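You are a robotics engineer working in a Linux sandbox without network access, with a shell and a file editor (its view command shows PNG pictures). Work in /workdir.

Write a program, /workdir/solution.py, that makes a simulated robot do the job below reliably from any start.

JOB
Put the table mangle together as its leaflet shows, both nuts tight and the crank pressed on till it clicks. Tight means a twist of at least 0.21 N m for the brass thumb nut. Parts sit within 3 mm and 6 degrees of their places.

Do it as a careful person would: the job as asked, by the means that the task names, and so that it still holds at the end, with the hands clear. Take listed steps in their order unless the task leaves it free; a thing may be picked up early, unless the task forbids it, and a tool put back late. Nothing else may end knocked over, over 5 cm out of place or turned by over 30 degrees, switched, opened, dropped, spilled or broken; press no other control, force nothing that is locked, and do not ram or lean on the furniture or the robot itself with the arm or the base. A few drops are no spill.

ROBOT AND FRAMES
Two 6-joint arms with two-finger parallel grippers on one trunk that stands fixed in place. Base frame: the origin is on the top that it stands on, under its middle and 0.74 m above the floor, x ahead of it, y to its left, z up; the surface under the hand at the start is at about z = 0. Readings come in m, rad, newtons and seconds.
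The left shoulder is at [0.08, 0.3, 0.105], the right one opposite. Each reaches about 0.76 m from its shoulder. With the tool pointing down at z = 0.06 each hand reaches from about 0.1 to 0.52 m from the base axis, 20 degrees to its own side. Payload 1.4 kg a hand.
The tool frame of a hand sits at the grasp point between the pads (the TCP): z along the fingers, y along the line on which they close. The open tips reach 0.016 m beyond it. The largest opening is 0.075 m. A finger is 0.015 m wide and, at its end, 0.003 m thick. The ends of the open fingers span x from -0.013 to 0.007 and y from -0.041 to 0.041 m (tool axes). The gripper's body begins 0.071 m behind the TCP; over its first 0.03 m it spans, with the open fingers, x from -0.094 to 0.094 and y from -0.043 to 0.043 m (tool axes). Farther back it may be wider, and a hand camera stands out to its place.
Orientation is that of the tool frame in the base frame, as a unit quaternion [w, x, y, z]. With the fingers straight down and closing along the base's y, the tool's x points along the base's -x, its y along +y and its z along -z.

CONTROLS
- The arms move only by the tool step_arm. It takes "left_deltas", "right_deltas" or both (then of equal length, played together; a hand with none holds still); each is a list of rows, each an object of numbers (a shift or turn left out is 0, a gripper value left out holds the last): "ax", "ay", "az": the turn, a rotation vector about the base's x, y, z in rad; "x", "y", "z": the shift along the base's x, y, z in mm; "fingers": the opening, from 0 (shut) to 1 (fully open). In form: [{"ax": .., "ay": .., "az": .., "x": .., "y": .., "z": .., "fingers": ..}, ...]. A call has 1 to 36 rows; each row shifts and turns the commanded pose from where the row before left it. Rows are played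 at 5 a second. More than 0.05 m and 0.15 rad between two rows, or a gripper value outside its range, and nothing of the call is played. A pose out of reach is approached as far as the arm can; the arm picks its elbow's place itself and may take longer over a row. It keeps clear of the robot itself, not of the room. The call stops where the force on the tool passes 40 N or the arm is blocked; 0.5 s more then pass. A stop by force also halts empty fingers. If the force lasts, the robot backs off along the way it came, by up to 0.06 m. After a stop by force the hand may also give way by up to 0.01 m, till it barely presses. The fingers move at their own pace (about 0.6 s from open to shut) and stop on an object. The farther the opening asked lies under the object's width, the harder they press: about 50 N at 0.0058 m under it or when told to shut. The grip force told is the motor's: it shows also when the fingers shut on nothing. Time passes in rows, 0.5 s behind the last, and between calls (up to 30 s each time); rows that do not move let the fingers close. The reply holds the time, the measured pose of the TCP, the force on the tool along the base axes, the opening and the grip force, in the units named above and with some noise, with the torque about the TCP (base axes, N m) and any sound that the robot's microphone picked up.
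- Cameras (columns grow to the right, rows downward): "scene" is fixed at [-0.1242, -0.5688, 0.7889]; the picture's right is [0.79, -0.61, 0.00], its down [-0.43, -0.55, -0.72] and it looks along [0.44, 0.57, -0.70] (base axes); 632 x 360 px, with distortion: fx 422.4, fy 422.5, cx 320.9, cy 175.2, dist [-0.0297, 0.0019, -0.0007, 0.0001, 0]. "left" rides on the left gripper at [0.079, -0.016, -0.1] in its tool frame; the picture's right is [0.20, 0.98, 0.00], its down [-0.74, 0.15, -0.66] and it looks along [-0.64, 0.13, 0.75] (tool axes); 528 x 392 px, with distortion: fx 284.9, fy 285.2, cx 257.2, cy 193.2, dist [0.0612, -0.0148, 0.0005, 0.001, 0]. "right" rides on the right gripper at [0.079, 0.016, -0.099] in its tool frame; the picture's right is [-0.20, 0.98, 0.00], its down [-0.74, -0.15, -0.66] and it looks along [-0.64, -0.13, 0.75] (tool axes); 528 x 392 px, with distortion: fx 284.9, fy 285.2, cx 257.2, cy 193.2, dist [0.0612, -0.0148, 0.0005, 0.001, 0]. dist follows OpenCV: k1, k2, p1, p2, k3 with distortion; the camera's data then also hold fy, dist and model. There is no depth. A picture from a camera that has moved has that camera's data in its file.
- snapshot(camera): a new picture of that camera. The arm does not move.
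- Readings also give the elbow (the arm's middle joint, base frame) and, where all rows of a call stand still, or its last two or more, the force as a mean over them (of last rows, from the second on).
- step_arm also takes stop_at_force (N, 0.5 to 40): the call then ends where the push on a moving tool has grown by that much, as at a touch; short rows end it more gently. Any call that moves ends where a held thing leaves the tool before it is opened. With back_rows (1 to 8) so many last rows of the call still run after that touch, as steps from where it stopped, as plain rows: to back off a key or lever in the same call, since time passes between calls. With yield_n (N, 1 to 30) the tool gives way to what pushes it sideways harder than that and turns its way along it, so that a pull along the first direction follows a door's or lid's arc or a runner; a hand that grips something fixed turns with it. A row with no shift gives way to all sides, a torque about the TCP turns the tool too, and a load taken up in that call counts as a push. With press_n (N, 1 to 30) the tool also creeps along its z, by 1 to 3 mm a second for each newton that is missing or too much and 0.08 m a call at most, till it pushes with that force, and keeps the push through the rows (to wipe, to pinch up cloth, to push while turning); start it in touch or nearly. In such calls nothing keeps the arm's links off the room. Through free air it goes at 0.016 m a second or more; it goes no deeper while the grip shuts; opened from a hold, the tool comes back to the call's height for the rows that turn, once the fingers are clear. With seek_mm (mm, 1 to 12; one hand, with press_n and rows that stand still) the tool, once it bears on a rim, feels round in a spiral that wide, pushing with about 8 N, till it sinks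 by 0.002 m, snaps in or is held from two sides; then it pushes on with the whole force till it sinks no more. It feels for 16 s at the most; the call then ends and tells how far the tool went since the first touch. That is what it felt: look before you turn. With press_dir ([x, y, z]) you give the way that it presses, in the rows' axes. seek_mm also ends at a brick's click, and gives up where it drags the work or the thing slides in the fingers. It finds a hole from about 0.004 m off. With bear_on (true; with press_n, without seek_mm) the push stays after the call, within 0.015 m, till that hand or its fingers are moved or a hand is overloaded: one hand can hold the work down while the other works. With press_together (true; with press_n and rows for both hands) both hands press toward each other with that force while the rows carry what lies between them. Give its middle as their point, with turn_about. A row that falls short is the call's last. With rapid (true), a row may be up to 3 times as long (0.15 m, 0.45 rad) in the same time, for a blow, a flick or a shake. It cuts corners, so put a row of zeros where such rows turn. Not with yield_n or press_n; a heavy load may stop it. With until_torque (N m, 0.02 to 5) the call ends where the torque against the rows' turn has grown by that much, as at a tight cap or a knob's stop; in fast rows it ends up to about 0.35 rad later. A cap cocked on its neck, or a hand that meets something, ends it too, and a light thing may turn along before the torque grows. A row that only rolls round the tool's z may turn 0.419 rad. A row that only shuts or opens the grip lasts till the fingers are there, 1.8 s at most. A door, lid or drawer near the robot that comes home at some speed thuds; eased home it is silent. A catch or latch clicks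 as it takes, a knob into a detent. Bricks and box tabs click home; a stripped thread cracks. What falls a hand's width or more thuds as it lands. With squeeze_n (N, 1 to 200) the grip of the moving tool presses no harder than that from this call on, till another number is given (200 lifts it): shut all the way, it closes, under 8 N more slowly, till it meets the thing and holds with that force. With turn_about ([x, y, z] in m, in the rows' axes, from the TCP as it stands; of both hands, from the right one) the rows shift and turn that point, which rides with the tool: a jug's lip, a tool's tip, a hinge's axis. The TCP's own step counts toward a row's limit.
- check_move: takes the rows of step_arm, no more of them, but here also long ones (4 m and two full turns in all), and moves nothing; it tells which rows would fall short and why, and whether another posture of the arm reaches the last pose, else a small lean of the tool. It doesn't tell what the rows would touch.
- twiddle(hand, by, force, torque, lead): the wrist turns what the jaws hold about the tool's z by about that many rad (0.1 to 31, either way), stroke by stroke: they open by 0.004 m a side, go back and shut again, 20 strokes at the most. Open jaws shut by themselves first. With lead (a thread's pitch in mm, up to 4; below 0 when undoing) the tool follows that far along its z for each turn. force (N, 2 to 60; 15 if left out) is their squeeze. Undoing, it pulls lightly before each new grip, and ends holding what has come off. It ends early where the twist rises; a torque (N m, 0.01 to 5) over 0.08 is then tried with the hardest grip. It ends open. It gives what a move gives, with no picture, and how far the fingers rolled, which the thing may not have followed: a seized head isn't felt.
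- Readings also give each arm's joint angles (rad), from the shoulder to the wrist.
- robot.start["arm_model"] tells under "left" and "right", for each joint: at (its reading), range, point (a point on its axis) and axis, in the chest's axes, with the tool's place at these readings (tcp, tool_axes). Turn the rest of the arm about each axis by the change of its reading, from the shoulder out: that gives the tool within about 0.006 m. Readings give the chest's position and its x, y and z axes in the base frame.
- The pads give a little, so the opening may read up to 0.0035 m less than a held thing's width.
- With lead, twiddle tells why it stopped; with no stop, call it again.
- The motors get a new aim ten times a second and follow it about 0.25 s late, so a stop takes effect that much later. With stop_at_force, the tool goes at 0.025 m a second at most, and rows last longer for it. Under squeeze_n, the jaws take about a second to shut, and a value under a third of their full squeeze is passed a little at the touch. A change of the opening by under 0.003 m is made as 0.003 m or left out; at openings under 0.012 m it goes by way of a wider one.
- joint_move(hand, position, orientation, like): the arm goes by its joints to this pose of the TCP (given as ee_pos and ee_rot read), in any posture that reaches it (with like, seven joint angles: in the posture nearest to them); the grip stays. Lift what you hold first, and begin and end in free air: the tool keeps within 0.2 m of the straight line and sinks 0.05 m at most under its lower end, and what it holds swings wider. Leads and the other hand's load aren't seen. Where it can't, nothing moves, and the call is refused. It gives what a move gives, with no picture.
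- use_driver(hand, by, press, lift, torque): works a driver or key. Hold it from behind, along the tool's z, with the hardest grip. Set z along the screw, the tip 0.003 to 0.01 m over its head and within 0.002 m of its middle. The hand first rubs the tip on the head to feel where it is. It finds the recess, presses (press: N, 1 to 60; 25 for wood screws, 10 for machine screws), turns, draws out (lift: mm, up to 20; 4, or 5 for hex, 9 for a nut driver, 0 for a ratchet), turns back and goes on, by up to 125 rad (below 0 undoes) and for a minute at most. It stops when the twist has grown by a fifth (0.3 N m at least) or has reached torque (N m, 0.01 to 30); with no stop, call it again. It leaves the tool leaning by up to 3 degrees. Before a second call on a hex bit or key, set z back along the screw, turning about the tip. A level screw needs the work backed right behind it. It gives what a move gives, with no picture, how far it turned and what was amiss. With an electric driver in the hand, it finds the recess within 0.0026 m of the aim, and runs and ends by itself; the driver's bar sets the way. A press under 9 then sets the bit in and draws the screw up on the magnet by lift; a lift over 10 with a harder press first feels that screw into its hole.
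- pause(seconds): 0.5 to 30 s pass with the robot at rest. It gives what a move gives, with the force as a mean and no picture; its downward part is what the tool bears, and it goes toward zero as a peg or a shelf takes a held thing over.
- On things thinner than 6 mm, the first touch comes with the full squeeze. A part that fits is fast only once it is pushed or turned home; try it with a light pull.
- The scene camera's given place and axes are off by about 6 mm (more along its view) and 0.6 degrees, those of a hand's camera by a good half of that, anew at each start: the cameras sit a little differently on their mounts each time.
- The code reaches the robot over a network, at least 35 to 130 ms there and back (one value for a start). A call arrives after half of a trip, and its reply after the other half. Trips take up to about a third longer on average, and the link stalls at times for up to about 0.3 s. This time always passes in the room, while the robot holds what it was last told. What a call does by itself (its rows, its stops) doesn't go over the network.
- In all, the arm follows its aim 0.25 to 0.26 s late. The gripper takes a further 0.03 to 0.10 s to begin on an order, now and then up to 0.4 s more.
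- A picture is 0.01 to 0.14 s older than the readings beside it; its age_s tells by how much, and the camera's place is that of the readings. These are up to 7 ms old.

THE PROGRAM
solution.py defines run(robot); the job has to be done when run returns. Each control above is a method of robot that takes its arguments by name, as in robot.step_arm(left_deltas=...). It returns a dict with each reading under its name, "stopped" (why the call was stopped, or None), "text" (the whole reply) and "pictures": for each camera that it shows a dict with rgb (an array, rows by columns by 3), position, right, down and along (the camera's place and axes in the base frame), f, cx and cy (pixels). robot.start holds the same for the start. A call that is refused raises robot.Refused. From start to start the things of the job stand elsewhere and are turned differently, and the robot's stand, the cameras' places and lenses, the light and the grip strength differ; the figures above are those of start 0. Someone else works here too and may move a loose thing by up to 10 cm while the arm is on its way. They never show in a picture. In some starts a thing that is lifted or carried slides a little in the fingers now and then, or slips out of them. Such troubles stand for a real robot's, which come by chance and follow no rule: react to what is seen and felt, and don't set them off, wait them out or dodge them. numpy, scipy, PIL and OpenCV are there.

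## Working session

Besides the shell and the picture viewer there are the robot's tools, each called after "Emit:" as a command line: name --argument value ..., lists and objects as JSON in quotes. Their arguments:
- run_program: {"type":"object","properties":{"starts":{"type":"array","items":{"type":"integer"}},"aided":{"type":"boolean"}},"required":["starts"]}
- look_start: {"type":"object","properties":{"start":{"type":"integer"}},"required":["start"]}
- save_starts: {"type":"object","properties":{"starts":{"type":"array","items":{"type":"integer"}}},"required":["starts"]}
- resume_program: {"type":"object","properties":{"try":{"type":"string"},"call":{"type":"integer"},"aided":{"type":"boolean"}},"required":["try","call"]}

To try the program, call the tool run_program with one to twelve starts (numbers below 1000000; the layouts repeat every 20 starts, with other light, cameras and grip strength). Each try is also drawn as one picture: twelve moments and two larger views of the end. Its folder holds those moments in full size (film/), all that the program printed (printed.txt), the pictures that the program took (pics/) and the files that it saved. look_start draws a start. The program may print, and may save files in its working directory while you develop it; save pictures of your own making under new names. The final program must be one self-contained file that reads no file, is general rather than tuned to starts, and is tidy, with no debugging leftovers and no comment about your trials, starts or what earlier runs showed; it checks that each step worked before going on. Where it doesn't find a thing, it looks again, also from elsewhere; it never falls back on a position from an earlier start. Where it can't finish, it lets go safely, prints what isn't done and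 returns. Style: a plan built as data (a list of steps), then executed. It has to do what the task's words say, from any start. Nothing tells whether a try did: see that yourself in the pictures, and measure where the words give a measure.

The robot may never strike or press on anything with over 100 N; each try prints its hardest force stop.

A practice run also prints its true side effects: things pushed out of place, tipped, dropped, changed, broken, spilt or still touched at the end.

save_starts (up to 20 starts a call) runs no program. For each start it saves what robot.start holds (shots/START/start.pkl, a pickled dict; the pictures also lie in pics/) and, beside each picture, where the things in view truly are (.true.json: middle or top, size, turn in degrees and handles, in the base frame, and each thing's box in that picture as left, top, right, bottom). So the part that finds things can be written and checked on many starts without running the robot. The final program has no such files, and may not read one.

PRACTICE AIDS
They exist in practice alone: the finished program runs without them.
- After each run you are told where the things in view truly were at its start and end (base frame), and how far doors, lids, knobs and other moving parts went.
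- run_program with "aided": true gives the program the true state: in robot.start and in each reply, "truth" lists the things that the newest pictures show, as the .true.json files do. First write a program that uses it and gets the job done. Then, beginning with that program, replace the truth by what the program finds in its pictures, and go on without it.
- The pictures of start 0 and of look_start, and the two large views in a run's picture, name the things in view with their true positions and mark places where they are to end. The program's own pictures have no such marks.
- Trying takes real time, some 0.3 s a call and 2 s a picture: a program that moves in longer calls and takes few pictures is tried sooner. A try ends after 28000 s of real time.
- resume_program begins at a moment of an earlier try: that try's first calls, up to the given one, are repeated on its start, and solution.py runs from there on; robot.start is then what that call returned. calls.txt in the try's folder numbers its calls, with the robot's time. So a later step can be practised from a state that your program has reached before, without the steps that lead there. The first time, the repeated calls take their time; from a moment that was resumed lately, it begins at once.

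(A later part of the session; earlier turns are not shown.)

```bash
cd /workdir; cat src/50* src/60* src/65*
```

```text
# ----------------------------------------------------------------------------
# What is believed: one Kalman filter over the arms' errors and the things' poses
# ----------------------------------------------------------------------------

def sigmas(millimetres, degrees):
    return np.r_[np.ones(3) * millimetres, np.ones(3) * degrees * DEG]


class Body:
    """Something with a pose on a parent: the table (None), an arm or another body."""

    def __init__(self, name, solid, local, parent=None):
        self.name, self.solid, self.local, self.parent = name, solid, local, parent
        self.slots = None

    def placed(self, change=None):
        pose = self.local if change is None else self.local @ motion(change[self.slots])
        return pose if self.parent is None else self.parent.placed(change) @ pose

    def correct(self, change):
        self.local = self.local @ motion(change)


def lineage(body):
    return [] if body is None else [body] + lineage(body.parent)


def relative(a, b, change=None):
    return b.placed(change) if a is None else inverse(a.placed(change)) @ b.placed(change)


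class Belief:
    def __init__(self):
        self.bodies, self.covariance = [], np.zeros((0, 0))

    def add(self, body, sigma):
        known = len(self.covariance)
        body.slots = np.arange(known, known + len(sigma))
        self.bodies.append(body)
        self.covariance = np.pad(self.covariance, (0, len(sigma)))
        self.loosen(body.slots, sigma)
        return body

    def loosen(self, slots, sigma, keep=1.0):
        """Keep a share of the present errors and add new ones."""
        self.covariance[slots] *= keep
        self.covariance[:, slots] *= keep
        self.covariance[slots, slots] += np.square(sigma)

    def assume(self, body, parent, local, sigma):
        body.parent, body.local = parent, local
        self.loosen(body.slots, sigma, keep=0.0)

    def slope(self, a, b):
        """How the pose of b, seen from a, changes with each error."""
        size = len(self.covariance)
        slope, back = np.zeros((6, size)), inverse(relative(a, b))
        for body in set(lineage(a)) ^ set(lineage(b)):
            for slot in body.slots:
                step = back @ relative(a, b, 1e-6 * (np.arange(size) == slot))
                slope[:, slot] = 1e6 * np.r_[step[:3, 3], step[2, 1], step[0, 2], step[1, 0]]
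        return slope

    def doubt(self, a, b):
        slope = self.slope(a, b)
        return slope @ self.covariance @ slope.T

    def hand_over(self, body, parent):
        """From now on the body rides on another parent."""
        carry = np.eye(len(self.covariance))
        carry[body.slots] = self.slope(parent, body)
        self.covariance = carry @ self.covariance @ carry.T
        body.local, body.parent = relative(parent, body), parent

    def learn(self, slope, information, evidence):
        """Take in a measurement of slope @ errors, given in information form."""
        cross = self.covariance @ slope.T
        gain = cross @ np.linalg.inv(np.eye(len(slope)) + information @ slope @ cross)
        change = gain @ evidence
        self.covariance = self.covariance - gain @ information @ cross.T
        self.covariance = (self.covariance + self.covariance.T) / 2
        for body in self.bodies:
            body.correct(change[body.slots])


# ----------------------------------------------------------------------------
# Driving an arm whose joints are springs with friction
# ----------------------------------------------------------------------------

OFFSET_SIGMA = np.array([1.0, 0.8, 0.8, 2.4, 1.4, 3.2]) * DEG
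SLACK_SIGMA = np.array([0.07, 0.05, 0.05, 0.09, 0.12, 0.09]) * DEG
BACKLASH = np.array([0.13, 0, 0, 0, 0.02, 0.04]) * DEG
LEVER = np.array([450.0, 450, 350, 250, 170, 100])


class Trouble(Exception):
    """Something did not go as planned."""


class Arm:
    """An arm, and as a body of the belief its tool frame.

    Joint angles are the true ones; only `command` and `link` are in the motors' terms.
    """

    def __init__(self, hand, belief, reading):
        self.name, self.belief, self.load = hand, belief, None
        self.parent = belief.add(Body("base", None, arm_base(hand)), sigmas((3.5, 2.5, 2.5), (0.35, 0.55, 0.5)))
        self.error = np.zeros(12)
        belief.add(self, np.r_[OFFSET_SIGMA, SLACK_SIGMA])
        self.camera = belief.add(Body("camera", None, camera_mount(hand), self), sigmas((2.5, 2.5, 3.5), 0.25))
        self.link = self.motors(reading)
        self.command, self.push = self.link.copy(), np.zeros(6)
        self.band = np.stack([np.zeros(6), np.array([0.2, 0.25, 0.35, 0.2, 0.2, 0.2]) * DEG], 1)
        self.band_doubt = np.tile(np.diag(np.square([0.4 * DEG, 0.2 * DEG])), (6, 1, 1))
        self.gap = FULL_GAP
        self.read(reading)

    @property
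    def offsets(self):
        return self.error[:6] + self.error[6:]

    @property
    def joints(self):
        return self.link + self.offsets

    @property
    def solid(self):
        return fingers_solid(round(self.gap, 1))

    def placed(self, change=None):
        extra = 0 if change is None else change[self.slots[:6]] + change[self.slots[6:]]
        return link_poses(self.parent.placed(change), self.joints + extra)[-1]

    def correct(self, change):
        self.error = self.error + change

    def solve(self, tool):
        return solve_joints(self.parent.local, tool)

    def room(self, joints):
        return joint_room(joints - self.offsets)

    def motors(self, reading):
        w, x, y, z = reading[self.name + "_ee_rot"]
        pose = shift(*1000 * np.array(reading[self.name + "_ee_pos"]))
        pose[:3, :3] = Rotation.from_quat([x, y, z, w]).as_matrix()
        return solve_joints(arm_base(self.name), pose)

    def read(self, reading):
        self.follow(self.motors(reading))
        self.gap = 1000 * reading[self.name + "_finger_gap"]
        self.force = np.array(reading[self.name + "_ft_force"])
        self.torque = np.array(reading[self.name + "_wrist_torque"])

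    def follow(self, motors):
        self.link = np.clip(self.link, motors - BACKLASH, motors + BACKLASH)

    def rows(self, path, fingers):
        """The rows for a path of joint angles; each joint is led by what its friction holds back."""
        rows, last = [], self.joints
        pose = link_poses(arm_base(self.name), self.command)[-1]
        for joints in path:
            moving = np.abs(joints - last) * LEVER > 0.12
            self.push = np.where(moving, np.sign(joints - last), self.push)
            last = np.where(moving, joints, last)
            self.command = joints - self.offsets + self.band[:, 0] + self.push * self.band[:, 1]
            following = link_poses(arm_base(self.name), self.command)[-1]
            spin = Rotation.from_matrix(following[:3, :3] @ pose[:3, :3].T).as_rotvec()
            rows.append(dict(zip(("x", "y", "z", "ax", "ay", "az"), map(float, [*(following - pose)[:3, 3], *spin]))))
            if fingers is not None:
                rows[-1]["fingers"] = float(np.clip(fingers / FULL_GAP, 0, 1))
            pose = following
        return rows

    def travelled(self, distance):
        """After a move the small errors are partly new."""
        keep = 0.99 * math.exp(-distance / 0.3)
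        self.error[6:] *= keep
        self.belief.loosen(self.slots[6:], SLACK_SIGMA * math.sqrt(1 - keep ** 2), keep)
        self.band_doubt += np.diag(np.square([0.02 * DEG + 0.2 * DEG * (1 - keep), 0.01 * DEG + 0.04 * DEG * (1 - keep)]))

    def learn_band(self, asked):
        """A joint that was moved in free air rests on an edge of its friction band."""
        for k in np.flatnonzero(asked):
            slope = np.array([1, self.push[k]])
            cross = self.band_doubt[k] @ slope
            gain = cross / (slope @ cross + (0.02 * DEG) ** 2)
            self.band[k] += gain * (self.command[k] - self.link[k] - slope @ self.band[k])
            self.band_doubt[k] -= np.outer(gain, cross)
        self.band[:, 1] = np.clip(self.band[:, 1], 0, 2 * DEG)


# ----------------------------------------------------------------------------
# Free space, routes and viewpoints
# ----------------------------------------------------------------------------

POLE_RADIUS = 75.0
FAR = 40.0


def arm_balls(arm, joints, gap, load=None):
    """Centres (for each set of joint angles) and radii of the balls that fill an arm and its load."""
    poses = link_poses(arm.parent.local, joints)
    groups = [(poses[k], balls) for k, balls in LINK_BALLS.items()] + [(poses[-1], hand_balls(arm.name, round(gap)))]
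    if load is not None:
        groups.append((poses[-1], np.c_[load, np.full(len(load), 2.0)]))
    return (np.concatenate([apply(pose, balls[:, :3]) for pose, balls in groups], -2),
            np.concatenate([balls[:, 3] for _, balls in groups]))


class Space:
    """The free space of one arm among placed solids, zones to keep out of and the other arm."""

    def __init__(self, arm, placed, zones, other, other_joints):
        self.arm, self.zones = arm, zones
        points = [apply(pose, solid.surface) for solid, pose in placed]
        self.tree = cKDTree(np.vstack(points + [-1000 * Z]), balanced_tree=False, compact_nodes=False)
        self.set_other(other, other_joints, other.gap)

    def set_other(self, other, joints, gap):
        centres, radii = arm_balls(other, joints, gap)
        picks = (radii > 10) | (np.arange(len(radii)) % 6 == 0)
        bases = [apply(each.parent.local, BASE_BALLS[:, :3]) for each in (self.arm, other)]
        self.balls = np.vstack([centres[picks], *bases])
        self.radii = np.r_[radii[picks], BASE_BALLS[:, 3], BASE_BALLS[:, 3]] + 14

    def clearance(self, joints, gap, load=None):
        """The least room round the arm for each set of joint angles, up to FAR."""
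        centres, radii = arm_balls(self.arm, np.atleast_2d(joints), gap, load)
        upper = len(LINK_BALLS[1])
        room = np.minimum(centres[..., 2], np.hypot(centres[..., 0], centres[..., 1]) - POLE_RADIUS)
        for zone in self.zones:
            room = np.minimum(room, zone.distance(centres))
        for group in (radii < 15, radii >= 15):
            near = self.tree.query(centres[:, group], distance_upper_bound=FAR + radii[group].max())[0]
            room[:, group] = np.minimum(room[:, group], near)
        room = np.minimum((room - radii).min(1), FAR)
        picks = np.flatnonzero((radii > 10) | (np.arange(len(radii)) % 6 == 0))
        picks = picks[picks >= upper + len(LINK_BALLS[2])]
        outer = centres[:, picks]
        between = cdist(outer.reshape(-1, 3), self.balls).reshape(*outer.shape[:2], -1) - self.radii
        own = np.linalg.norm(outer[:, :, None] - centres[:, None, :upper], axis=3) - radii[:upper] - 14
        return np.minimum(room, (np.minimum(between.min(2), own.min(2)) - radii[picks]).min(1))

    def passable(self, a, b, gap, load, margins):
        """Is the straight way between two postures clear? Near an end its own margin will do."""
        length = (np.abs(b - a) * LEVER).sum()
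        parts = spread(0, 1, 12 / max(length, 1))
        needed = np.minimum(margins[1], np.minimum(margins[0] + 0.15 * length * parts,
                                                   margins[2] + 0.15 * length * (1 - parts)))
        joints = a + np.outer(parts, b - a)
        return all((self.clearance(joints[k::5], gap, load) >= needed[k::5]).all()
                   for k in (2, 0, 4, 1, 3) if k < len(parts))

    def route(self, start, goal, gap, load=None, margin=16.0):
        """Postures to pass through on a clear way, or None."""
        first, last = np.minimum(self.clearance(np.array([start, goal]), gap, load) - 1, margin)
        if self.passable(start, goal, gap, load, (first, margin, last)):
            return [goal]
        generator = np.random.default_rng(0)
        tools = link_poses(self.arm.parent.local, np.array([start, goal]))[-1]
        for scatter in (0.1, 0.2, 0.35, 0.55):
            ends = []
            for end, tool, least in ((start, tools[0], first), (goal, tools[1], last)):
                lifts = generator.uniform(0, 0.7, (60, 1)) * (0, -0.7, 0, -0.6, 0, 0)
                ways = np.vstack([end + lifts + scatter * generator.normal(size=(60, 6)),
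                                  [self.arm.solve(shift(z=up) @ tool) for up in (30, 60, 100)]])
                ways = ways[self.arm.room(ways) > 0.04]
                ways = ways[self.clearance(ways, gap, load) > margin]
                ways = ways[np.argsort(np.abs((ways - end) * LEVER).sum(1))]
                clear = (way for way in ways[:25] if self.passable(end, way, gap, load, (least, margin, margin)))
                ends.append([end] + [way for way, _ in zip(clear, range(8))])
            pairs = sorted(((a, b) for a in ends[0] for b in ends[1]),
                           key=lambda pair: np.abs(np.diff([start, *pair, goal], axis=0) * LEVER).sum())
            for a, b in pairs:
                if self.passable(a, b, gap, load, (first if a is start else margin, margin, last if b is goal else margin)):
                    return [way for way in (a, b) if way is not start and way is not goal] + [goal]
        return None


def joint_path(arm, start, postures, pace=1.0):
    """Joint angles row by row through the postures, easing in and out."""
    points = np.array([start, *postures])
    fine = np.vstack([np.linspace(a, b, 40, endpoint=False) for a, b in zip(points, points[1:])] + [points[-1:]])
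    tools = link_poses(arm.parent.local, fine)[-1]
    steps = np.array([apart(a, b) for a, b in zip(tools, tools[1:])]) / (36 * pace, 0.11 * pace)
    effort = np.r_[0, np.cumsum(np.maximum(steps.max(1), np.abs(np.diff(fine, axis=0)).max(1) / (0.14 * pace)) + 1e-9)]
    count = int(math.ceil(effort[-1])) + 2
    speeds = np.minimum(1, np.minimum(np.arange(count) + 0.6, np.arange(count)[::-1] + 0.4) / 1.6)
    marks = np.cumsum(speeds) / speeds.sum() * effort[-1]
    return np.stack([np.interp(marks, effort, column) for column in fine.T], 1)


def viewpoints(arm, target, distances, pixel=(0.0, -0.2)):
    """Joint angles from which the camera sees a point just beyond the fingertips, and the lines of sight."""
    ray = unit([*pixel, 1.0])
    level = turn(unit(np.cross(ray, Z) + 1e-9), math.acos(ray[2]))
    rolls = np.array([turn(Z, roll) for roll in np.arange(0, 360, 15) * DEG]) @ level @ inverse(arm.camera.local)
    eyes = np.array([shift(*target) @ turn(Z, bearing) @ turn(Y, (90 + dip) * DEG) @ shift(z=-distance)
                     for bearing in np.arange(0, 360, 15) * DEG for dip in (12, 25, 40, 55, 70) for distance in distances])
    joints = arm.solve(eyes[:, None] @ rolls)
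    usable = (arm.room(joints) > 0.08) & (np.abs(joints[..., 0]) < 2.1)
    return joints[usable], np.broadcast_to(eyes[:, None, :3, 2], usable.shape + (3,))[usable]


# ----------------------------------------------------------------------------
# Kinds of parts, their seats in the frame, and the choice of grasps
# ----------------------------------------------------------------------------

PAD = 8.0
Grasp = namedtuple("Grasp", "tool width cost")
Hold = namedtuple("Hold", "worth arm grasp pose joints")


class Kind:
    """A sort of part: its shape, the turns that leave it alike, and where it can be pinched.

    A pinch is a point between the pads, the line on which they close, the width there and a cost.
    """

    def __init__(self, name, solid, pinches, axis=Z, order=1, lying=0.0, squeeze=25.0):
        self.name, self.solid, self.lying, self.squeeze = name, solid, lying, squeeze
        self.axis, self.order = axis, order
        self.alike = np.array([turn(axis, 2 * math.pi * k / order) for k in range(order)])
        self.load = thinned(solid.surface, max(5.0, np.ptp(solid.corners, axis=0).max() / 24))
        self.grasps = []
        for centre, line, width, cost in pinches:
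            balls = hand_balls("left", width + 8)
            for side in BOTH:
                level = shift(*centre)
                level[:3, :3] = np.array([np.cross(side * line, across(line)[0]), side * line, across(line)[0]]).T
                for tilt in np.arange(0, 360, 7.5 if order < 3 or axis[2] else 15) * DEG:
                    tool = level @ turn(Y, tilt) @ shift(z=-PAD)
                    if (solid.distance(apply(tool, balls[:, :3])) - balls[:, 3]).min() > 2:
                        self.grasps.append(Grasp(tool, width, cost))
        self.tools = np.array([grasp.tool for grasp in self.grasps])

    def nearest(self, pose, like):
        """Of the poses that are as good as `pose`, the one that is nearest to `like`."""
        if self.order > 2:
            u, v = across(self.axis)
            seen = pose[:3, :3].T @ like[:3, :3]
            return pose @ turn(self.axis, math.atan2(v @ seen @ u - u @ seen @ v, u @ seen @ u + v @ seen @ v))
        return min(pose @ self.alike, key=lambda other: apart(other, like)[1])


def roller_kind(name, solid):
    return Kind(name, solid, [((0, 0, 0), X, 44, 0)], Y, 24, lying=22, squeeze=200)


BEARINGS = Kind("bearing", BEARING, [((0, 0, 20.5), Y, 15, 0)], order=2)
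BLOCKS = Kind("pressure block", BLOCK, [((0, 0, 24), Y, 15, 0)], order=2)
SPRINGS = Kind("spring", SPRING, [((0, 0, 17), Y, 16.3, 0)], order=24)
NUTS = Kind("nut", NUT, [((0, 0, 14.5), Y, 28, 0)], order=24)
WOOD_ROLLERS, RUBBER_ROLLERS = roller_kind("wooden roller", WOOD_ROLLER), roller_kind("rubber roller", RUBBER_ROLLER)
BEAMS = Kind("top beam", BEAM, [((0, y, 23), X, 13.6, abs(y) / 60) for y in (-15, 0, 15)], order=2, squeeze=200)
BOARDS = Kind("feed board", BOARD, [((19.25, y, 20), X, 11.5, abs(y) / 120) for y in (-30, 0, 30)], squeeze=200)
CRANKS = Kind("crank", CRANK, [((0, -5, 0), X, 22, 0), ((24, -20, 0), Y, 8, 0.3)], lying=11, squeeze=200)

# A seat is a pose in the frame. The part goes in against `out`, held as in `leaning`. It is let go at
# the distance `release` from there, first meets the frame at `entry`, and waits at `hover`.
Seat = namedtuple("Seat", "pose leaning out release entry hover")

BEARING_Z, WOOD_Z, RUBBER_Z, BLOCK_Z = 36.0, 60.0, 104.0, 104.0


def seat_at(x, y, z, release, entry, hover, spin=0.0, lean=0.0):
    pose = shift(x, y, z) @ turn(Z, spin)
    return Seat(pose, pose @ turn(Y, lean), Z, release - z, entry - z, hover - z)


def bearing_seat(side):
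    return seat_at(0, side * POST_Y, BEARING_Z, POST_TOP - 8, POST_TOP, POST_TOP + 40)


def roller_seat(z):
    return seat_at(0, 0, z, z, POST_TOP + 5.6, STUD_TOP + 20)


def block_seat(side):
    return seat_at(0, side * POST_Y, BLOCK_Z, POST_TOP - 11, POST_TOP, POST_TOP + 40)


def spring_seat(side):
    return seat_at(0, side * POST_Y, BLOCK_Z + 26.5, BLOCK_Z + 27.5, BLOCK_Z + 38, PILLAR_TOP + 8)


def nut_seat(side):
    return seat_at(-side * STUD_X, side * POST_Y, PILLAR_TOP + 10, STUD_TOP - 4, STUD_TOP, STUD_TOP + 12)


def board_seat(side):
    return seat_at(side * (PIN_X + 4), 0, SHELF_TOP, SHELF_TOP + 2.5, PIN_TOP + 1, PIN_TOP + 14,
                   0 if side > 0 else math.pi, 5 * DEG)


BEAM_SEAT = seat_at(0, 0, PILLAR_TOP, PILLAR_TOP + 3, STUD_TOP, STUD_TOP + 12)
CRANK_SEAT = Seat(shift(0, -146, RUBBER_Z), shift(0, -146, RUBBER_Z), -Y, 0, 16, 30)


def holds(space, kind, pose, way, wanted=None, opening=14):
    """The best hold for each grasp with which the arm can move a part from a pose by each shift of a way."""
    arm = space.arm
    indices = np.arange(len(kind.grasps)) if wanted is None else np.array(sorted(wanted), int)
    poses = pose @ kind.alike
    tools = poses[:, None] @ kind.tools[indices]
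    joints = np.array([arm.solve(shift(*step) @ tools) for step in way])
    room = arm.room(joints).min(0)
    room[np.abs(np.nan_to_num(joints[0] - joints[-1])).max(-1) > 1.0] = -9
    leaning = np.arccos(np.clip(-tools[..., 2, 2], -1, 1))
    promise = np.minimum(room / 0.22, 1) - 0.25 * leaning ** 2 - 0.04 * np.nan_to_num(np.abs(joints[0, ..., 4:])).sum(-1)
    found = {}
    for column in np.flatnonzero((room > 0.045).any(0)):
        grasp = kind.grasps[indices[column]]
        rows = [row for row in np.argsort(-promise[:, column]) if room[row, column] > 0.045]
        gap = min(grasp.width + opening, FULL_GAP)
        clear = space.clearance(joints[:, rows, column].reshape(-1, 6), gap).reshape(len(way), -1).min(0)
        worth = promise[rows, column] + np.minimum(clear, 4) / 8 - 0.5 - grasp.cost
        if clear.max() > 0.3:
            best = np.argmax(np.where(clear > 0.3, worth, -9))
            found[indices[column]] = Hold(worth[best], arm, grasp, poses[rows[best]], joints[:, rows[best], column])
    return found


def best_transfer(picks, places):
    """Of holds by arm and grasp at two places, the best pair that has both in common."""
    pairs = [(picks[hand][k], places[hand][k]) for hand in picks for k in picks[hand] if k in places[hand]]
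    return max(pairs, key=pair_worth, default=None)


def pair_worth(pair):
    return min(hold.worth for hold in pair) + 0.1 * sum(hold.worth for hold in pair) - 0.2
```

```bash
cd /workdir; cat src/70* src/80*; cat dev/harness.py dev/x1.py dev/mk.sh dev/lib.py dev/truth.py
```

```text
# ----------------------------------------------------------------------------
# Moving and looking
# ----------------------------------------------------------------------------

PARKED = {hand: np.array([0.95 * side, -0.45, 1.0, 1.35, 0, 0]) for hand, side in SIDE.items()}
GOOD_FIT = 0.3


class Dropped(Trouble):
    """The part has left the fingers."""


class Station:
    """The robot, and all that is known of the table before it."""

    def __init__(self, robot):
        self.robot, self.belief = robot, Belief()
        self.arms = {hand: Arm(hand, self.belief, robot.start) for hand in SIDE}
        self.things, self.zones, self.frame = [], [], None

    def other(self, arm):
        return self.arms["left" if arm.name == "right" else "right"]

    def space(self, arm, without=(), parked=False):
        other = self.other(arm)
        placed = [(thing.solid, thing.placed()) for thing in self.things if thing is not arm.load and thing not in without]
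        return Space(arm, placed, self.zones, other, PARKED[other.name] if parked else other.joints)

    def call(self, control, **arguments):
        reply = getattr(self.robot, control)(**arguments)
        for arm in self.arms.values():
            arm.read(reply)
        return reply

    def play(self, arm, path, fingers=None, free=True, rest=1, **options):
        """Go along a path of joint angles; `free` tells that nothing is touched on the way."""
        path = np.atleast_2d(path)
        if (arm.room(path) < -0.35).any():
            raise Trouble("a pose is out of the arm's reach")
        start = arm.joints
        rows = arm.rows(path, fingers) + [{}] * rest
        for first in range(0, len(rows), 36):
            if len(path) > 1:
                arm.link = path[min(first + 36, len(path)) - 2] - arm.offsets
            stopped = self.call("step_arm", **{arm.name + "_deltas": rows[first:first + 36]}, **options)["stopped"]
            if stopped:
                arm.command = arm.link.copy()
                raise Trouble(stopped)
        arm.travelled(np.abs(np.diff([start, *path], axis=0)).sum(0).max())
        if free:
            arm.learn_band(np.abs(path - start).max(0) * LEVER > 0.12)

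    def straight(self, arm, tool, step=8.0, **options):
        """Move the tool along a straight line, by so many mm a row."""
        start = arm.placed()
        distance, angle = apart(start, tool)
        count = int(max(distance, 250 * angle) / step) + 1
        self.play(arm, arm.solve(np.array([blend(start, tool, (k + 1) / count) for k in range(count)])), **options)

    def settle(self, arm, tool, tolerance=0.5, tries=4):
        """Correct what the joints' friction leaves of a move; tells how far off the tool still is."""
        for attempt in range(tries + 1):
            distance, angle = apart(arm.placed(), tool)
            off = math.hypot(distance, 60 * angle)
            if off < tolerance or attempt == tries:
                return off
            self.straight(arm, tool)

    def travel(self, arm, joints, fingers=None, space=None):
        """Go through free air to a posture."""
        load = None if arm.load is None else apply(arm.load.local, arm.load.kind.load)
        space = space or self.space(arm)
        gap = max(arm.gap, fingers or 0)
        route = space.route(arm.joints, joints, gap, load) or space.route(arm.joints, joints, gap, load, margin=7)
        if route is None:
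            raise Trouble("no clear way")
        self.play(arm, joint_path(arm, arm.joints, route, 1.0 if load is None else 0.6), fingers)
        if self.settle(arm, link_poses(arm.parent.local, joints)[-1], 2.5, 2) > 12:
            raise Trouble("the arm did not get where it was sent")

    def park(self, arm):
        if np.abs(arm.joints - PARKED[arm.name]).max() > 0.15:
            self.travel(arm, PARKED[arm.name])

    def set_fingers(self, arm, gap, **options):
        rows = [{"fingers": float(np.clip(gap / FULL_GAP, 0, 1))}, {}]
        self.call("step_arm", **{arm.name + "_deltas": rows}, **options)

    def snapshot(self, arm):
        shot = Shot(self.robot.snapshot(camera=arm.name)["pictures"][arm.name])
        arm.follow(solve_joints(arm_base(arm.name), shot.read @ inverse(camera_mount(arm.name))))
        return shot

    def in_sight(self, arm, without=None):
        """The solids that can hide something from an arm's camera, with their poses in it."""
        back, other = inverse(arm.camera.placed()), self.other(arm)
        solids = [(body.solid, body) for body in (arm, other, *self.things) if body is not without]
        return [(solid, back @ body.placed()) for solid, body in (*solids, (OWN_PALM, arm), (WRIST, other))]

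    def measure(self, arm, shot, body, least=GOOD_FIT):
        """Fit a body to a picture and, if it is there, learn from that. Returns the fit."""
        pose, slope = relative(arm.camera, body), self.belief.slope(arm.camera, body)
        size = np.sort(np.ptp(body.solid.corners, axis=0))[1]
        line = pose[:3, :3].T @ pose[:3, 3]
        noise = np.diag(np.square([0.15] * 3 + [0.25 / size] * 3))
        noise[:3, :3] += np.outer(line, line) * (0.3 * np.linalg.norm(line) / (shot.focal[0] * size)) ** 2
        prior = slope @ self.belief.covariance @ slope.T + noise + np.diag(np.square([0.4] * 3 + [0.4 / size] * 3))
        fit = fit_edges(shot, lambda v: [(body.solid, pose @ motion(v))], prior, self.in_sight(arm, body),
                        most=1200 if body is self.frame else 700)
        if fit.support >= least and fit.count >= 15:
            soften = np.linalg.inv(np.eye(6) + 0.5 * fit.information @ noise)
            evidence = (fit.information + np.linalg.inv(prior)) @ fit.values
            self.belief.learn(slope, 0.5 * soften @ fit.information, 0.5 * soften @ evidence)
        return fit

    def look(self, arm, *bodies):
        """Take a picture and measure the frame and the bodies in it; tells whether all of these were there."""
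        shot = self.snapshot(arm)
        if self.frame is not None and self.frame not in bodies:
            self.measure(arm, shot, self.frame)
        fits = [self.measure(arm, shot, body) for body in bodies]
        return all(fit.support >= GOOD_FIT and fit.count >= 15 for fit in fits)

    def view(self, arm, target, liking, distances=(170, 220, 280), body=None):
        """Take the camera to a clear view of a point; liking(joints, lines of sight) rates the choices."""
        joints, lines = viewpoints(arm, target, distances)
        worth = liking(joints, lines) - 0.08 * np.abs(joints - arm.joints).sum(1)
        space, other = self.space(arm), self.other(arm)
        solids = [(thing.solid, thing.placed()) for thing in self.things if thing is not body]
        solids += [(other.solid, other.placed()), (WRIST, other.placed())]
        order = np.argsort(-worth)
        for batch in np.array_split(order, len(order) // 60 + 1):
            for k in batch[space.clearance(joints[batch], FULL_GAP) > 18][:6]:
                back = inverse(link_poses(arm.parent.local, joints[k])[-1] @ arm.camera.local)
                seen = apply(back, target)
                depth = cast_all([(solid, back @ pose) for solid, pose in solids], unit(seen)[None])[0][0]
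                if depth > np.linalg.norm(seen) - 12 and space.route(arm.joints, joints[k], FULL_GAP) is not None:
                    return self.travel(arm, joints[k], FULL_GAP, space)
        raise Trouble("no place to look from")

    def calibrate_camera(self, arm):
        """Find how the camera sits on its mount from the fingers in its pictures."""
        for gap in (25, 50, FULL_GAP):
            self.set_fingers(arm, gap)
            self.measure(arm, self.snapshot(arm), arm, 0.2)

    def calibrate_arm(self, arm, count=5):
        """Find the arm's errors from the frame, seen with the wrist in unlike postures."""
        taken = [arm.joints]
        for _ in range(count):
            def unlike(joints, _):
                return np.linalg.norm((joints[:, None] - taken) * (1.5, 1, 1, 1, 1, 0.5), axis=2).min(1)

            self.view(arm, apply(self.frame.placed(), 70 * Z), unlike, (240, 300), self.frame)
            self.look(arm, self.frame)
            taken.append(arm.joints)


# ----------------------------------------------------------------------------
# Handling parts
# ----------------------------------------------------------------------------

LIFT = 40.0


class Part(Body):
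    def __init__(self, kind, pose):
        super().__init__(kind.name, kind.solid, pose)
        self.kind, self.seat = kind, None


class Fitter(Station):
    """Picks parts up, passes them on and puts them into their seats."""

    def tool_for(self, arm, pose):
        """Where the tool has to be for its load to be at a pose, or one as good."""
        part = arm.load
        return pose @ inverse(part.local)

    def pick(self, part, hold):
        arm, grasp, kind = hold.arm, hold.grasp, part.kind
        self.park(self.other(arm))
        self.travel(arm, hold.joints[-1], FULL_GAP)

        def tool(height):
            return shift(z=height) @ kind.nearest(part.placed(), hold.pose) @ grasp.tool

        if not self.look(arm, part):
            raise Trouble(f"the {part.name} is not where it was")
        self.straight(arm, tool(22), fingers=grasp.width + 24)
        self.look(arm, part)
        self.straight(arm, tool(3), fingers=grasp.width + 14)
        self.look(arm, part)
        self.settle(arm, tool(0), 0.7)
        part.local = kind.nearest(part.placed(), hold.pose)
        self.grip(arm, part, grasp)
        self.straight(arm, shift(z=LIFT) @ arm.placed(), 5)
        self.check_load(arm)

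    def grip(self, arm, part, grasp):
        """Shut the fingers on a part, which turns and moves into the middle between the pads."""
        self.set_fingers(arm, 0, squeeze_n=part.kind.squeeze)
        if not -4.5 < arm.gap - grasp.width < 2.5:
            self.set_fingers(arm, grasp.width + 14)
            raise Trouble(f"the fingers did not close on the {part.name} as they should")
        off = as_motion(relative(arm, part) @ grasp.tool) * (1, 0, 1, 0, 1, 0)
        self.belief.assume(part, arm, motion(off) @ inverse(grasp.tool), np.zeros(6))
        self.unsettle(part, sigmas((0.9, 0.5, 0.9), (1.5, 3, 1.5)))
        arm.load, arm.grasp = part, grasp

    def unsettle(self, part, sigma):
        """Allow for a held part having moved between the pads; sigma is along and about the tool's axes."""
        back = inverse(part.local)
        carry = np.kron(np.eye(2), back[:3, :3])
        carry[:3, 3:] = np.cross(apply(back, PAD * Z), back[:3, :3].T).T
        self.belief.covariance[np.ix_(part.slots, part.slots)] += carry @ np.diag(sigma ** 2) @ carry.T

    def check_load(self, arm):
        if arm.gap < arm.grasp.width - 5:
            raise Dropped(f"the {arm.load.name} has slipped out")
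        self.look(arm, arm.load)

    def release(self, arm, parent, pose, sigma, opening=7):
        part, arm.load = arm.load, None
        self.set_fingers(arm, arm.gap + opening)
        self.belief.assume(part, parent, pose, sigma)

    def insert(self, arm, seat, hold):
        part = arm.load
        inside = inverse(self.frame.placed()) @ hold.pose

        def tool(distance):
            return self.frame.placed() @ shift(*distance * seat.out) @ inside @ inverse(part.local)

        self.travel(arm, arm.solve(tool(seat.hover)))
        self.unsettle(part, sigmas(0.4, 1))
        self.check_load(arm)
        self.settle(arm, tool(seat.hover), 1.0)
        for above in (11, 7, 4.5, 2.5):
            self.straight(arm, tool(seat.entry + above))
            if above > 3:
                self.look(arm, part)
        self.straight(arm, tool(seat.entry - 6), 1.5, free=False)
        self.note('in', arm, tool(seat.entry - 6))
        self.straight(arm, tool(seat.release), 4, free=False)
        self.note('down', arm, tool(seat.release))
        self.look(arm, part)
        away = tool(max(seat.hover, seat.release + 30))
        self.release(arm, self.frame, part.kind.nearest(seat.pose, inside), sigmas((0.7, 0.7, 4), 2))
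        self.straight(arm, away)
        part.seat = seat

    def put_down(self, arm, hold):
        part = arm.load

        def tool(height):
            return shift(z=height) @ hold.pose @ inverse(part.local)

        self.travel(arm, arm.solve(tool(LIFT)))
        self.check_load(arm)
        self.straight(arm, tool(6))
        self.settle(arm, tool(4), 0.8)
        self.straight(arm, tool(-2), 2, free=False)
        self.release(arm, None, hold.pose, sigmas((1.5, 1.5, 0.4), (0.2, 0.2, 2)), 12)
        self.straight(arm, shift(z=LIFT) @ arm.placed())
        self.look(arm, part)

    def plan_moves(self, part, seat):
        """Pairs of holds that bring a part to its seat: at once, or by way of the table."""
        kind, frame = part.kind, self.frame.placed()
        spaces = {hand: self.space(arm, (part,), parked=True) for hand, arm in self.arms.items()}
        way = [frame[:3, :3] @ seat.out * distance for distance in (seat.release, seat.entry, seat.hover)]
        lift = [0 * Z, LIFT * Z]
        picks = {hand: holds(space, kind, part.placed(), lift) for hand, space in spaces.items()}
        places = {hand: holds(space, kind, frame @ seat.leaning, way, opening=6) for hand, space in spaces.items()}
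        direct = best_transfer(picks, places)
        best, worth = direct and [direct], pair_worth(direct) + 0.3 if direct else -9
        if worth < 0.85:
            for pose in self.resting_places(part, picks, places):
                downs, ups = ({hand: holds(spaces[hand], kind, pose, lift, found) if found else {}
                               for hand, found in ends.items()} for ends in (picks, places))
                legs = [best_transfer(picks, downs), best_transfer(ups, places)]
                if all(legs) and min(map(pair_worth, legs)) > worth:
                    best, worth = legs, min(map(pair_worth, legs))
        if not best:
            raise Trouble(f"no way to bring the {part.name} to its place")
        return best

    def resting_places(self, part, picks, places):
        """The most promising free places on the table to put a part down and take it anew."""
        kind = part.kind
        turns = np.arange(0, 360 if kind.order == 1 else 180 if kind.order == 2 else 1, 30) * DEG
        poses = np.array([shift(x, y, z + kind.lying) @ turn(Z, spin) for x, y, z in self.free_spots(part) for spin in turns])
        promise = []
        for ends in (picks, places):
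            best = np.full(len(poses), -9.0)
            for found in ends.values():
                for hold in sorted(found.values(), key=lambda hold: -hold.worth)[:8]:
                    tools = poses[:, None] @ kind.alike @ hold.grasp.tool
                    room = np.minimum(*(hold.arm.room(hold.arm.solve(shift(z=up) @ tools)) for up in (0, LIFT))).max(1)
                    best = np.maximum(best, np.minimum(room / 0.3, hold.worth + 0.2 * room))
            promise.append(best)
        order = np.argsort(-np.minimum(*promise) - 0.1 * np.add(*promise))
        return poses[order[:14:2]]

    def free_spots(self, part):
        frame = self.frame.placed()
        return [apply(frame, (x, 0, BASE_TOP)) for x in (0,)] if part.kind is BEARINGS else \
            [apply(self.rest.placed(), (0, y, 6)) for y in (-50, 0, 50)]

    def bring(self, part, seat):
        for _ in range(3):
            legs = self.plan_moves(part, seat)
            pick, place = legs[0]
            self.pick(part, pick)
            if len(legs) == 1:
                return place
            self.put_down(pick.arm, place)
        raise Trouble("too many moves")

# ---- development harness ----
import pickle,os,time,json,glob,traceback,types
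np.set_printoptions(precision=2,suppress=True,linewidth=170)
LOG=open('log.txt','w')
def log(*a): print(*a,file=LOG,flush=True)
exec(open('/workdir/dev/truth.py').read())
class Counted:
    def __init__(s,robot,n=0): s.robot,s.n,s.start,s.Refused,s.clock,s.last=robot,n,robot.start,robot.Refused,0,None
    def __getattr__(s,name):
        def f(**kw):
            r=getattr(s.robot,name)(**kw);s.n+=1;s.clock=r.get('clock',s.clock);s.last=r
            extra=[l for l in r['text'].split('\n') if not l.startswith(('left_','right_','clock','chest','taken','left joints','right joints'))]
            if extra and name!='check_move': log('   #%d t%.0f'%(s.n,s.clock),'SAYS',extra)
            return r
        return f
def short(T): v=as_motion(T);return '%s %s'%(np.round(v[:3],1),np.round(v[3:]/DEG,1))
class Dev:
    def note(s,tag,arm,tool):
        a=arm.placed();log('  #%d t%.0f'%(s.robot.n,s.robot.clock),tag,arm.name,'off',np.round(a[:3,3]-tool[:3,3],1),np.round(Rotation.from_matrix(a[:3,:3]@tool[:3,:3].T).as_rotvec()/DEG,1),'F',arm.force,'gap %.1f'%arm.gap)
    def play(s,arm,path,*a,**k):
        super().play(arm,path,*a,**k);q=np.atleast_2d(path)[-1];T=link_poses(arm.parent.local,q)[-1]
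        log('      play #%d'%s.robot.n,arm.name[0],len(np.atleast_2d(path)),'off',np.round(arm.placed()[:3,3]-T[:3,3],1),'dq',(arm.joints-q)/DEG,'push',arm.push.astype(int),'c',arm.band[:,0]/DEG,'w',arm.band[:,1]/DEG,'F',arm.force)
        with open('stiff.txt','a') as f: print(arm.name,*arm.command,*arm.motors(s.robot.last),*arm.force,*arm.torque,file=f)
    def snapshot(s,arm):
        shot=super().snapshot(arm);shot.n=s.robot.n;shot.pic=s.robot.last['pictures'][arm.name];return shot
    def measure(s,arm,shot,body,*a,**k):
        before=relative(arm.camera,body);fit=super().measure(arm,shot,body,*a,**k);after=relative(arm.camera,body)
        if fit.count:
            log('    #%d'%shot.n,arm.name[0],body.name,'sup %.2f n %d'%(fit.support,fit.count),'fit',short(motion(fit.values)),'d %.0f'%np.linalg.norm(after[:3,3]))
            os.makedirs('fits',exist_ok=True)
            key=[k for k,v in globals().items() if v is body.solid]
            sid=lambda so:([k for k,v in globals().items() if v is so]+[float(2*so.pieces[0].corners[0,1]+1.6) if isinstance(so.pieces[0],Hull) else 0])[0]
            pickle.dump(dict(solid=sid(body.solid),before=before,pose=before@motion(fit.values),after=after,others=[(sid(so),T) for so,T in s.in_sight(arm,body)],sup=fit.support,camera=arm.camera.placed(),hand=arm.name),open('fits/%d_%s.pkl'%(shot.n,body.name.split()[-1]),'wb'))
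            if not os.path.exists('fits/%d.pic'%shot.n): pickle.dump(shot.pic,open('fits/%d.pic'%shot.n,'wb'))
        return fit
    def report(s):
        for t in s.things: log('   thing',t.name,short(relative(s.frame,t)) if getattr(t,'seat',None) else short(t.placed()))
        for a in s.arms.values(): log('   arm',a.name,a.error[:6]/DEG,short(inverse(arm_base(a.name))@a.parent.local),'mount',short(inverse(camera_mount(a.name))@a.camera.local))
    def save(s,tag):
        names={id(v):k for k,v in globals().items() if isinstance(v,(Solid,Kind,type)) and (not isinstance(v,type) or v.__module__==Arm.__module__ or v in(Seat,Grasp,Hold))}
        class P(pickle.Pickler):
            def persistent_id(p,o): return 'robot' if o is s.robot else names.get(id(o))
        with open('ck_%s.pkl'%tag,'wb') as f: P(f).dump((s.robot.n,s.__dict__))
        log('CHECKPOINT',tag,'call',s.robot.n,'t %.0f'%s.robot.clock)
    def restore(s,path):
        class U(pickle.Unpickler):
            def persistent_load(u,k): return s.robot if k=='robot' else globals()[k]
        n,d=U(open(path,'rb')).load();s.__dict__.update(d);s.robot.n=n
    def from_truth(s,start):
        F,parts=layout(start);x0,y0=F[:2,3]
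        s.zones=[Hull([(x0+x,y0+y,z) for x,z in((85,0),(175,300),(400,0),(400,300)) for y in(200,750)],'')]
        s.frame=s.belief.add(Body('frame',FRAME,F),sigmas((1,1,.05),(.02,.02,.7)));s.things=[s.frame]
        for k,T in parts: s.things.append(s.belief.add(Part(k,T),sigmas((2,2,1),(.3,.3,2))))
        a,b=[t.local for t in s.things[1:] if t.kind.axis[1]];R=a.copy();R[:3,3]=(a[:3,3]+b[:3,3])/2*(1,1,0)
        s.rest=s.belief.add(Body('rest',REST,R),sigmas((3,3,.2),(.1,.1,1)));s.things.append(s.rest)
def start_number(): return int(os.getcwd().split('start')[-1].split('_')[0])
class J(Dev,Fitter): pass
STEPS=[('bR',BEARINGS,bearing_seat(-1)),('bL',BEARINGS,bearing_seat(1)),('wood',WOOD_ROLLERS,roller_seat(WOOD_Z)),('rub',RUBBER_ROLLERS,roller_seat(RUBBER_Z)),('pR',BLOCKS,block_seat(-1)),('pL',BLOCKS,block_seat(1)),
 ('sR',SPRINGS,spring_seat(-1)),('sL',SPRINGS,spring_seat(1)),('beam',BEAMS,BEAM_SEAT)]
def run(robot):
    j=J(Counted(robot))
    try:
        j.from_truth(start_number())
        for a in j.arms.values(): j.play(a,joint_path(a,a.joints,[a.joints+[0,-.25,0,-.3,0,0]]));j.park(a);j.calibrate_camera(a)
        for a in j.arms.values(): j.calibrate_arm(a);j.park(a)
        j.report();j.save('cal')
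        for name,kind,seat in STEPS[:2]:
            log('STEP',name);part=[t for t in j.things if getattr(t,'kind',None) is kind and t.seat is None][0]
            hold=j.bring(part,seat);j.insert(hold.arm,seat,hold);j.save(name)
    except Exception: log(traceback.format_exc());print('FAILED')
    j.report()
#!/bin/bash
# mk.sh experiment.py : build solution.py from the modules + harness + experiment
cd /workdir; cat src/[0-8]*.py dev/harness.py "$@" > solution.py; python3 -m py_compile solution.py
import sys,pickle,time,json,glob
for _f in sorted(glob.glob('/workdir/src/[0-9]*.py')): exec(compile(open(_f).read(),_f,'exec'))
np.set_printoptions(precision=2,suppress=True,linewidth=170)
def canvas(shot,sc=1,gamma=.75): return cv2.resize((255*np.clip(shot.rgb[::-1,::-1,::-1]/255,0,1)**gamma).astype(np.uint8),None,fx=sc,fy=sc,interpolation=cv2.INTER_CUBIC)
def draw(shot,items,sc=2,crop=None,gamma=.75):
    im=canvas(shot,sc,gamma)
    for e in items:
        if not len(e.points): continue
        pl,pk=edge_profiles(shot,e,5);t,w=pick_peaks(pl,pk,np.zeros(len(pl)),1.5)
        for u,tt,ww in zip(shot.size-1-e.pixels,t,w):
            c=(255,0,255) if ww>.3 and abs(tt)<.8 else ((0,255,255) if ww>.3 else (255,255,0))
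            q=np.round((u+.5)*sc-.5).astype(int);im[max(q[1],0):q[1]+1+(sc>1.6),max(q[0],0):q[0]+1+(sc>1.6)]=c
    if crop is not None: im=im[int(crop[1]*sc):int(crop[3]*sc),int(crop[0]*sc):int(crop[2]*sc)]
    return im
def tile(ims,cols,out='/workdir/v/a.png'):
    ims=list(ims);h=max(i.shape[0] for i in ims); w=max(i.shape[1] for i in ims)
    ims=[cv2.copyMakeBorder(i,0,h-i.shape[0],0,w-i.shape[1],0) for i in ims]
    while len(ims)%cols: ims.append(np.zeros_like(ims[0]))
    cv2.imwrite(out,np.vstack([np.hstack(ims[i:i+cols]) for i in range(0,len(ims),cols)]))
def cov(*s): return np.diag(np.square(s))
NAMES={'bronze bearing':BEARINGS,'pressure block':BLOCKS,'coil spring':SPRINGS,'brass thumb nut':NUTS,'wooden roller':WOOD_ROLLERS,'rubber roller':RUBBER_ROLLERS,'top beam':BEAMS,'feed board':BOARDS,'mangle crank':CRANKS}
def true_pose(t):
    x,y,z=np.array(t['centre'])*1e3;a=t['yaw']*DEG;n=t['name'];z0=t['foot_top_z'][0]*1e3
    if n=='wooden roller': return shift(x,y,z)@turn(Z,a)
    if n=='rubber roller': return shift(x,y,z)@turn(Z,a)@shift(0,11,0)
    if n=='mangle crank': return shift(x,y,z)@turn(Z,a+DEG)@shift(-31,38,0)
    if n=='feed board': return shift(x,y,z0)@turn(Z,a-90*DEG)
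    return shift(x,y,z0)@turn(Z,a+90*DEG)
def layout(s):
    T={}
    for f in glob.glob(f'/workdir/shots/{s%20}/pics/*.true.json'):
        for t in json.load(open(f))['things']: T[t['name'],tuple(t['centre'])]=t
    T=list(T.values())
    return true_pose([t for t in T if t['name']=='mangle frame'][0]),[(NAMES[t['name']],true_pose(t)) for t in T if t['name'] in NAMES]
```

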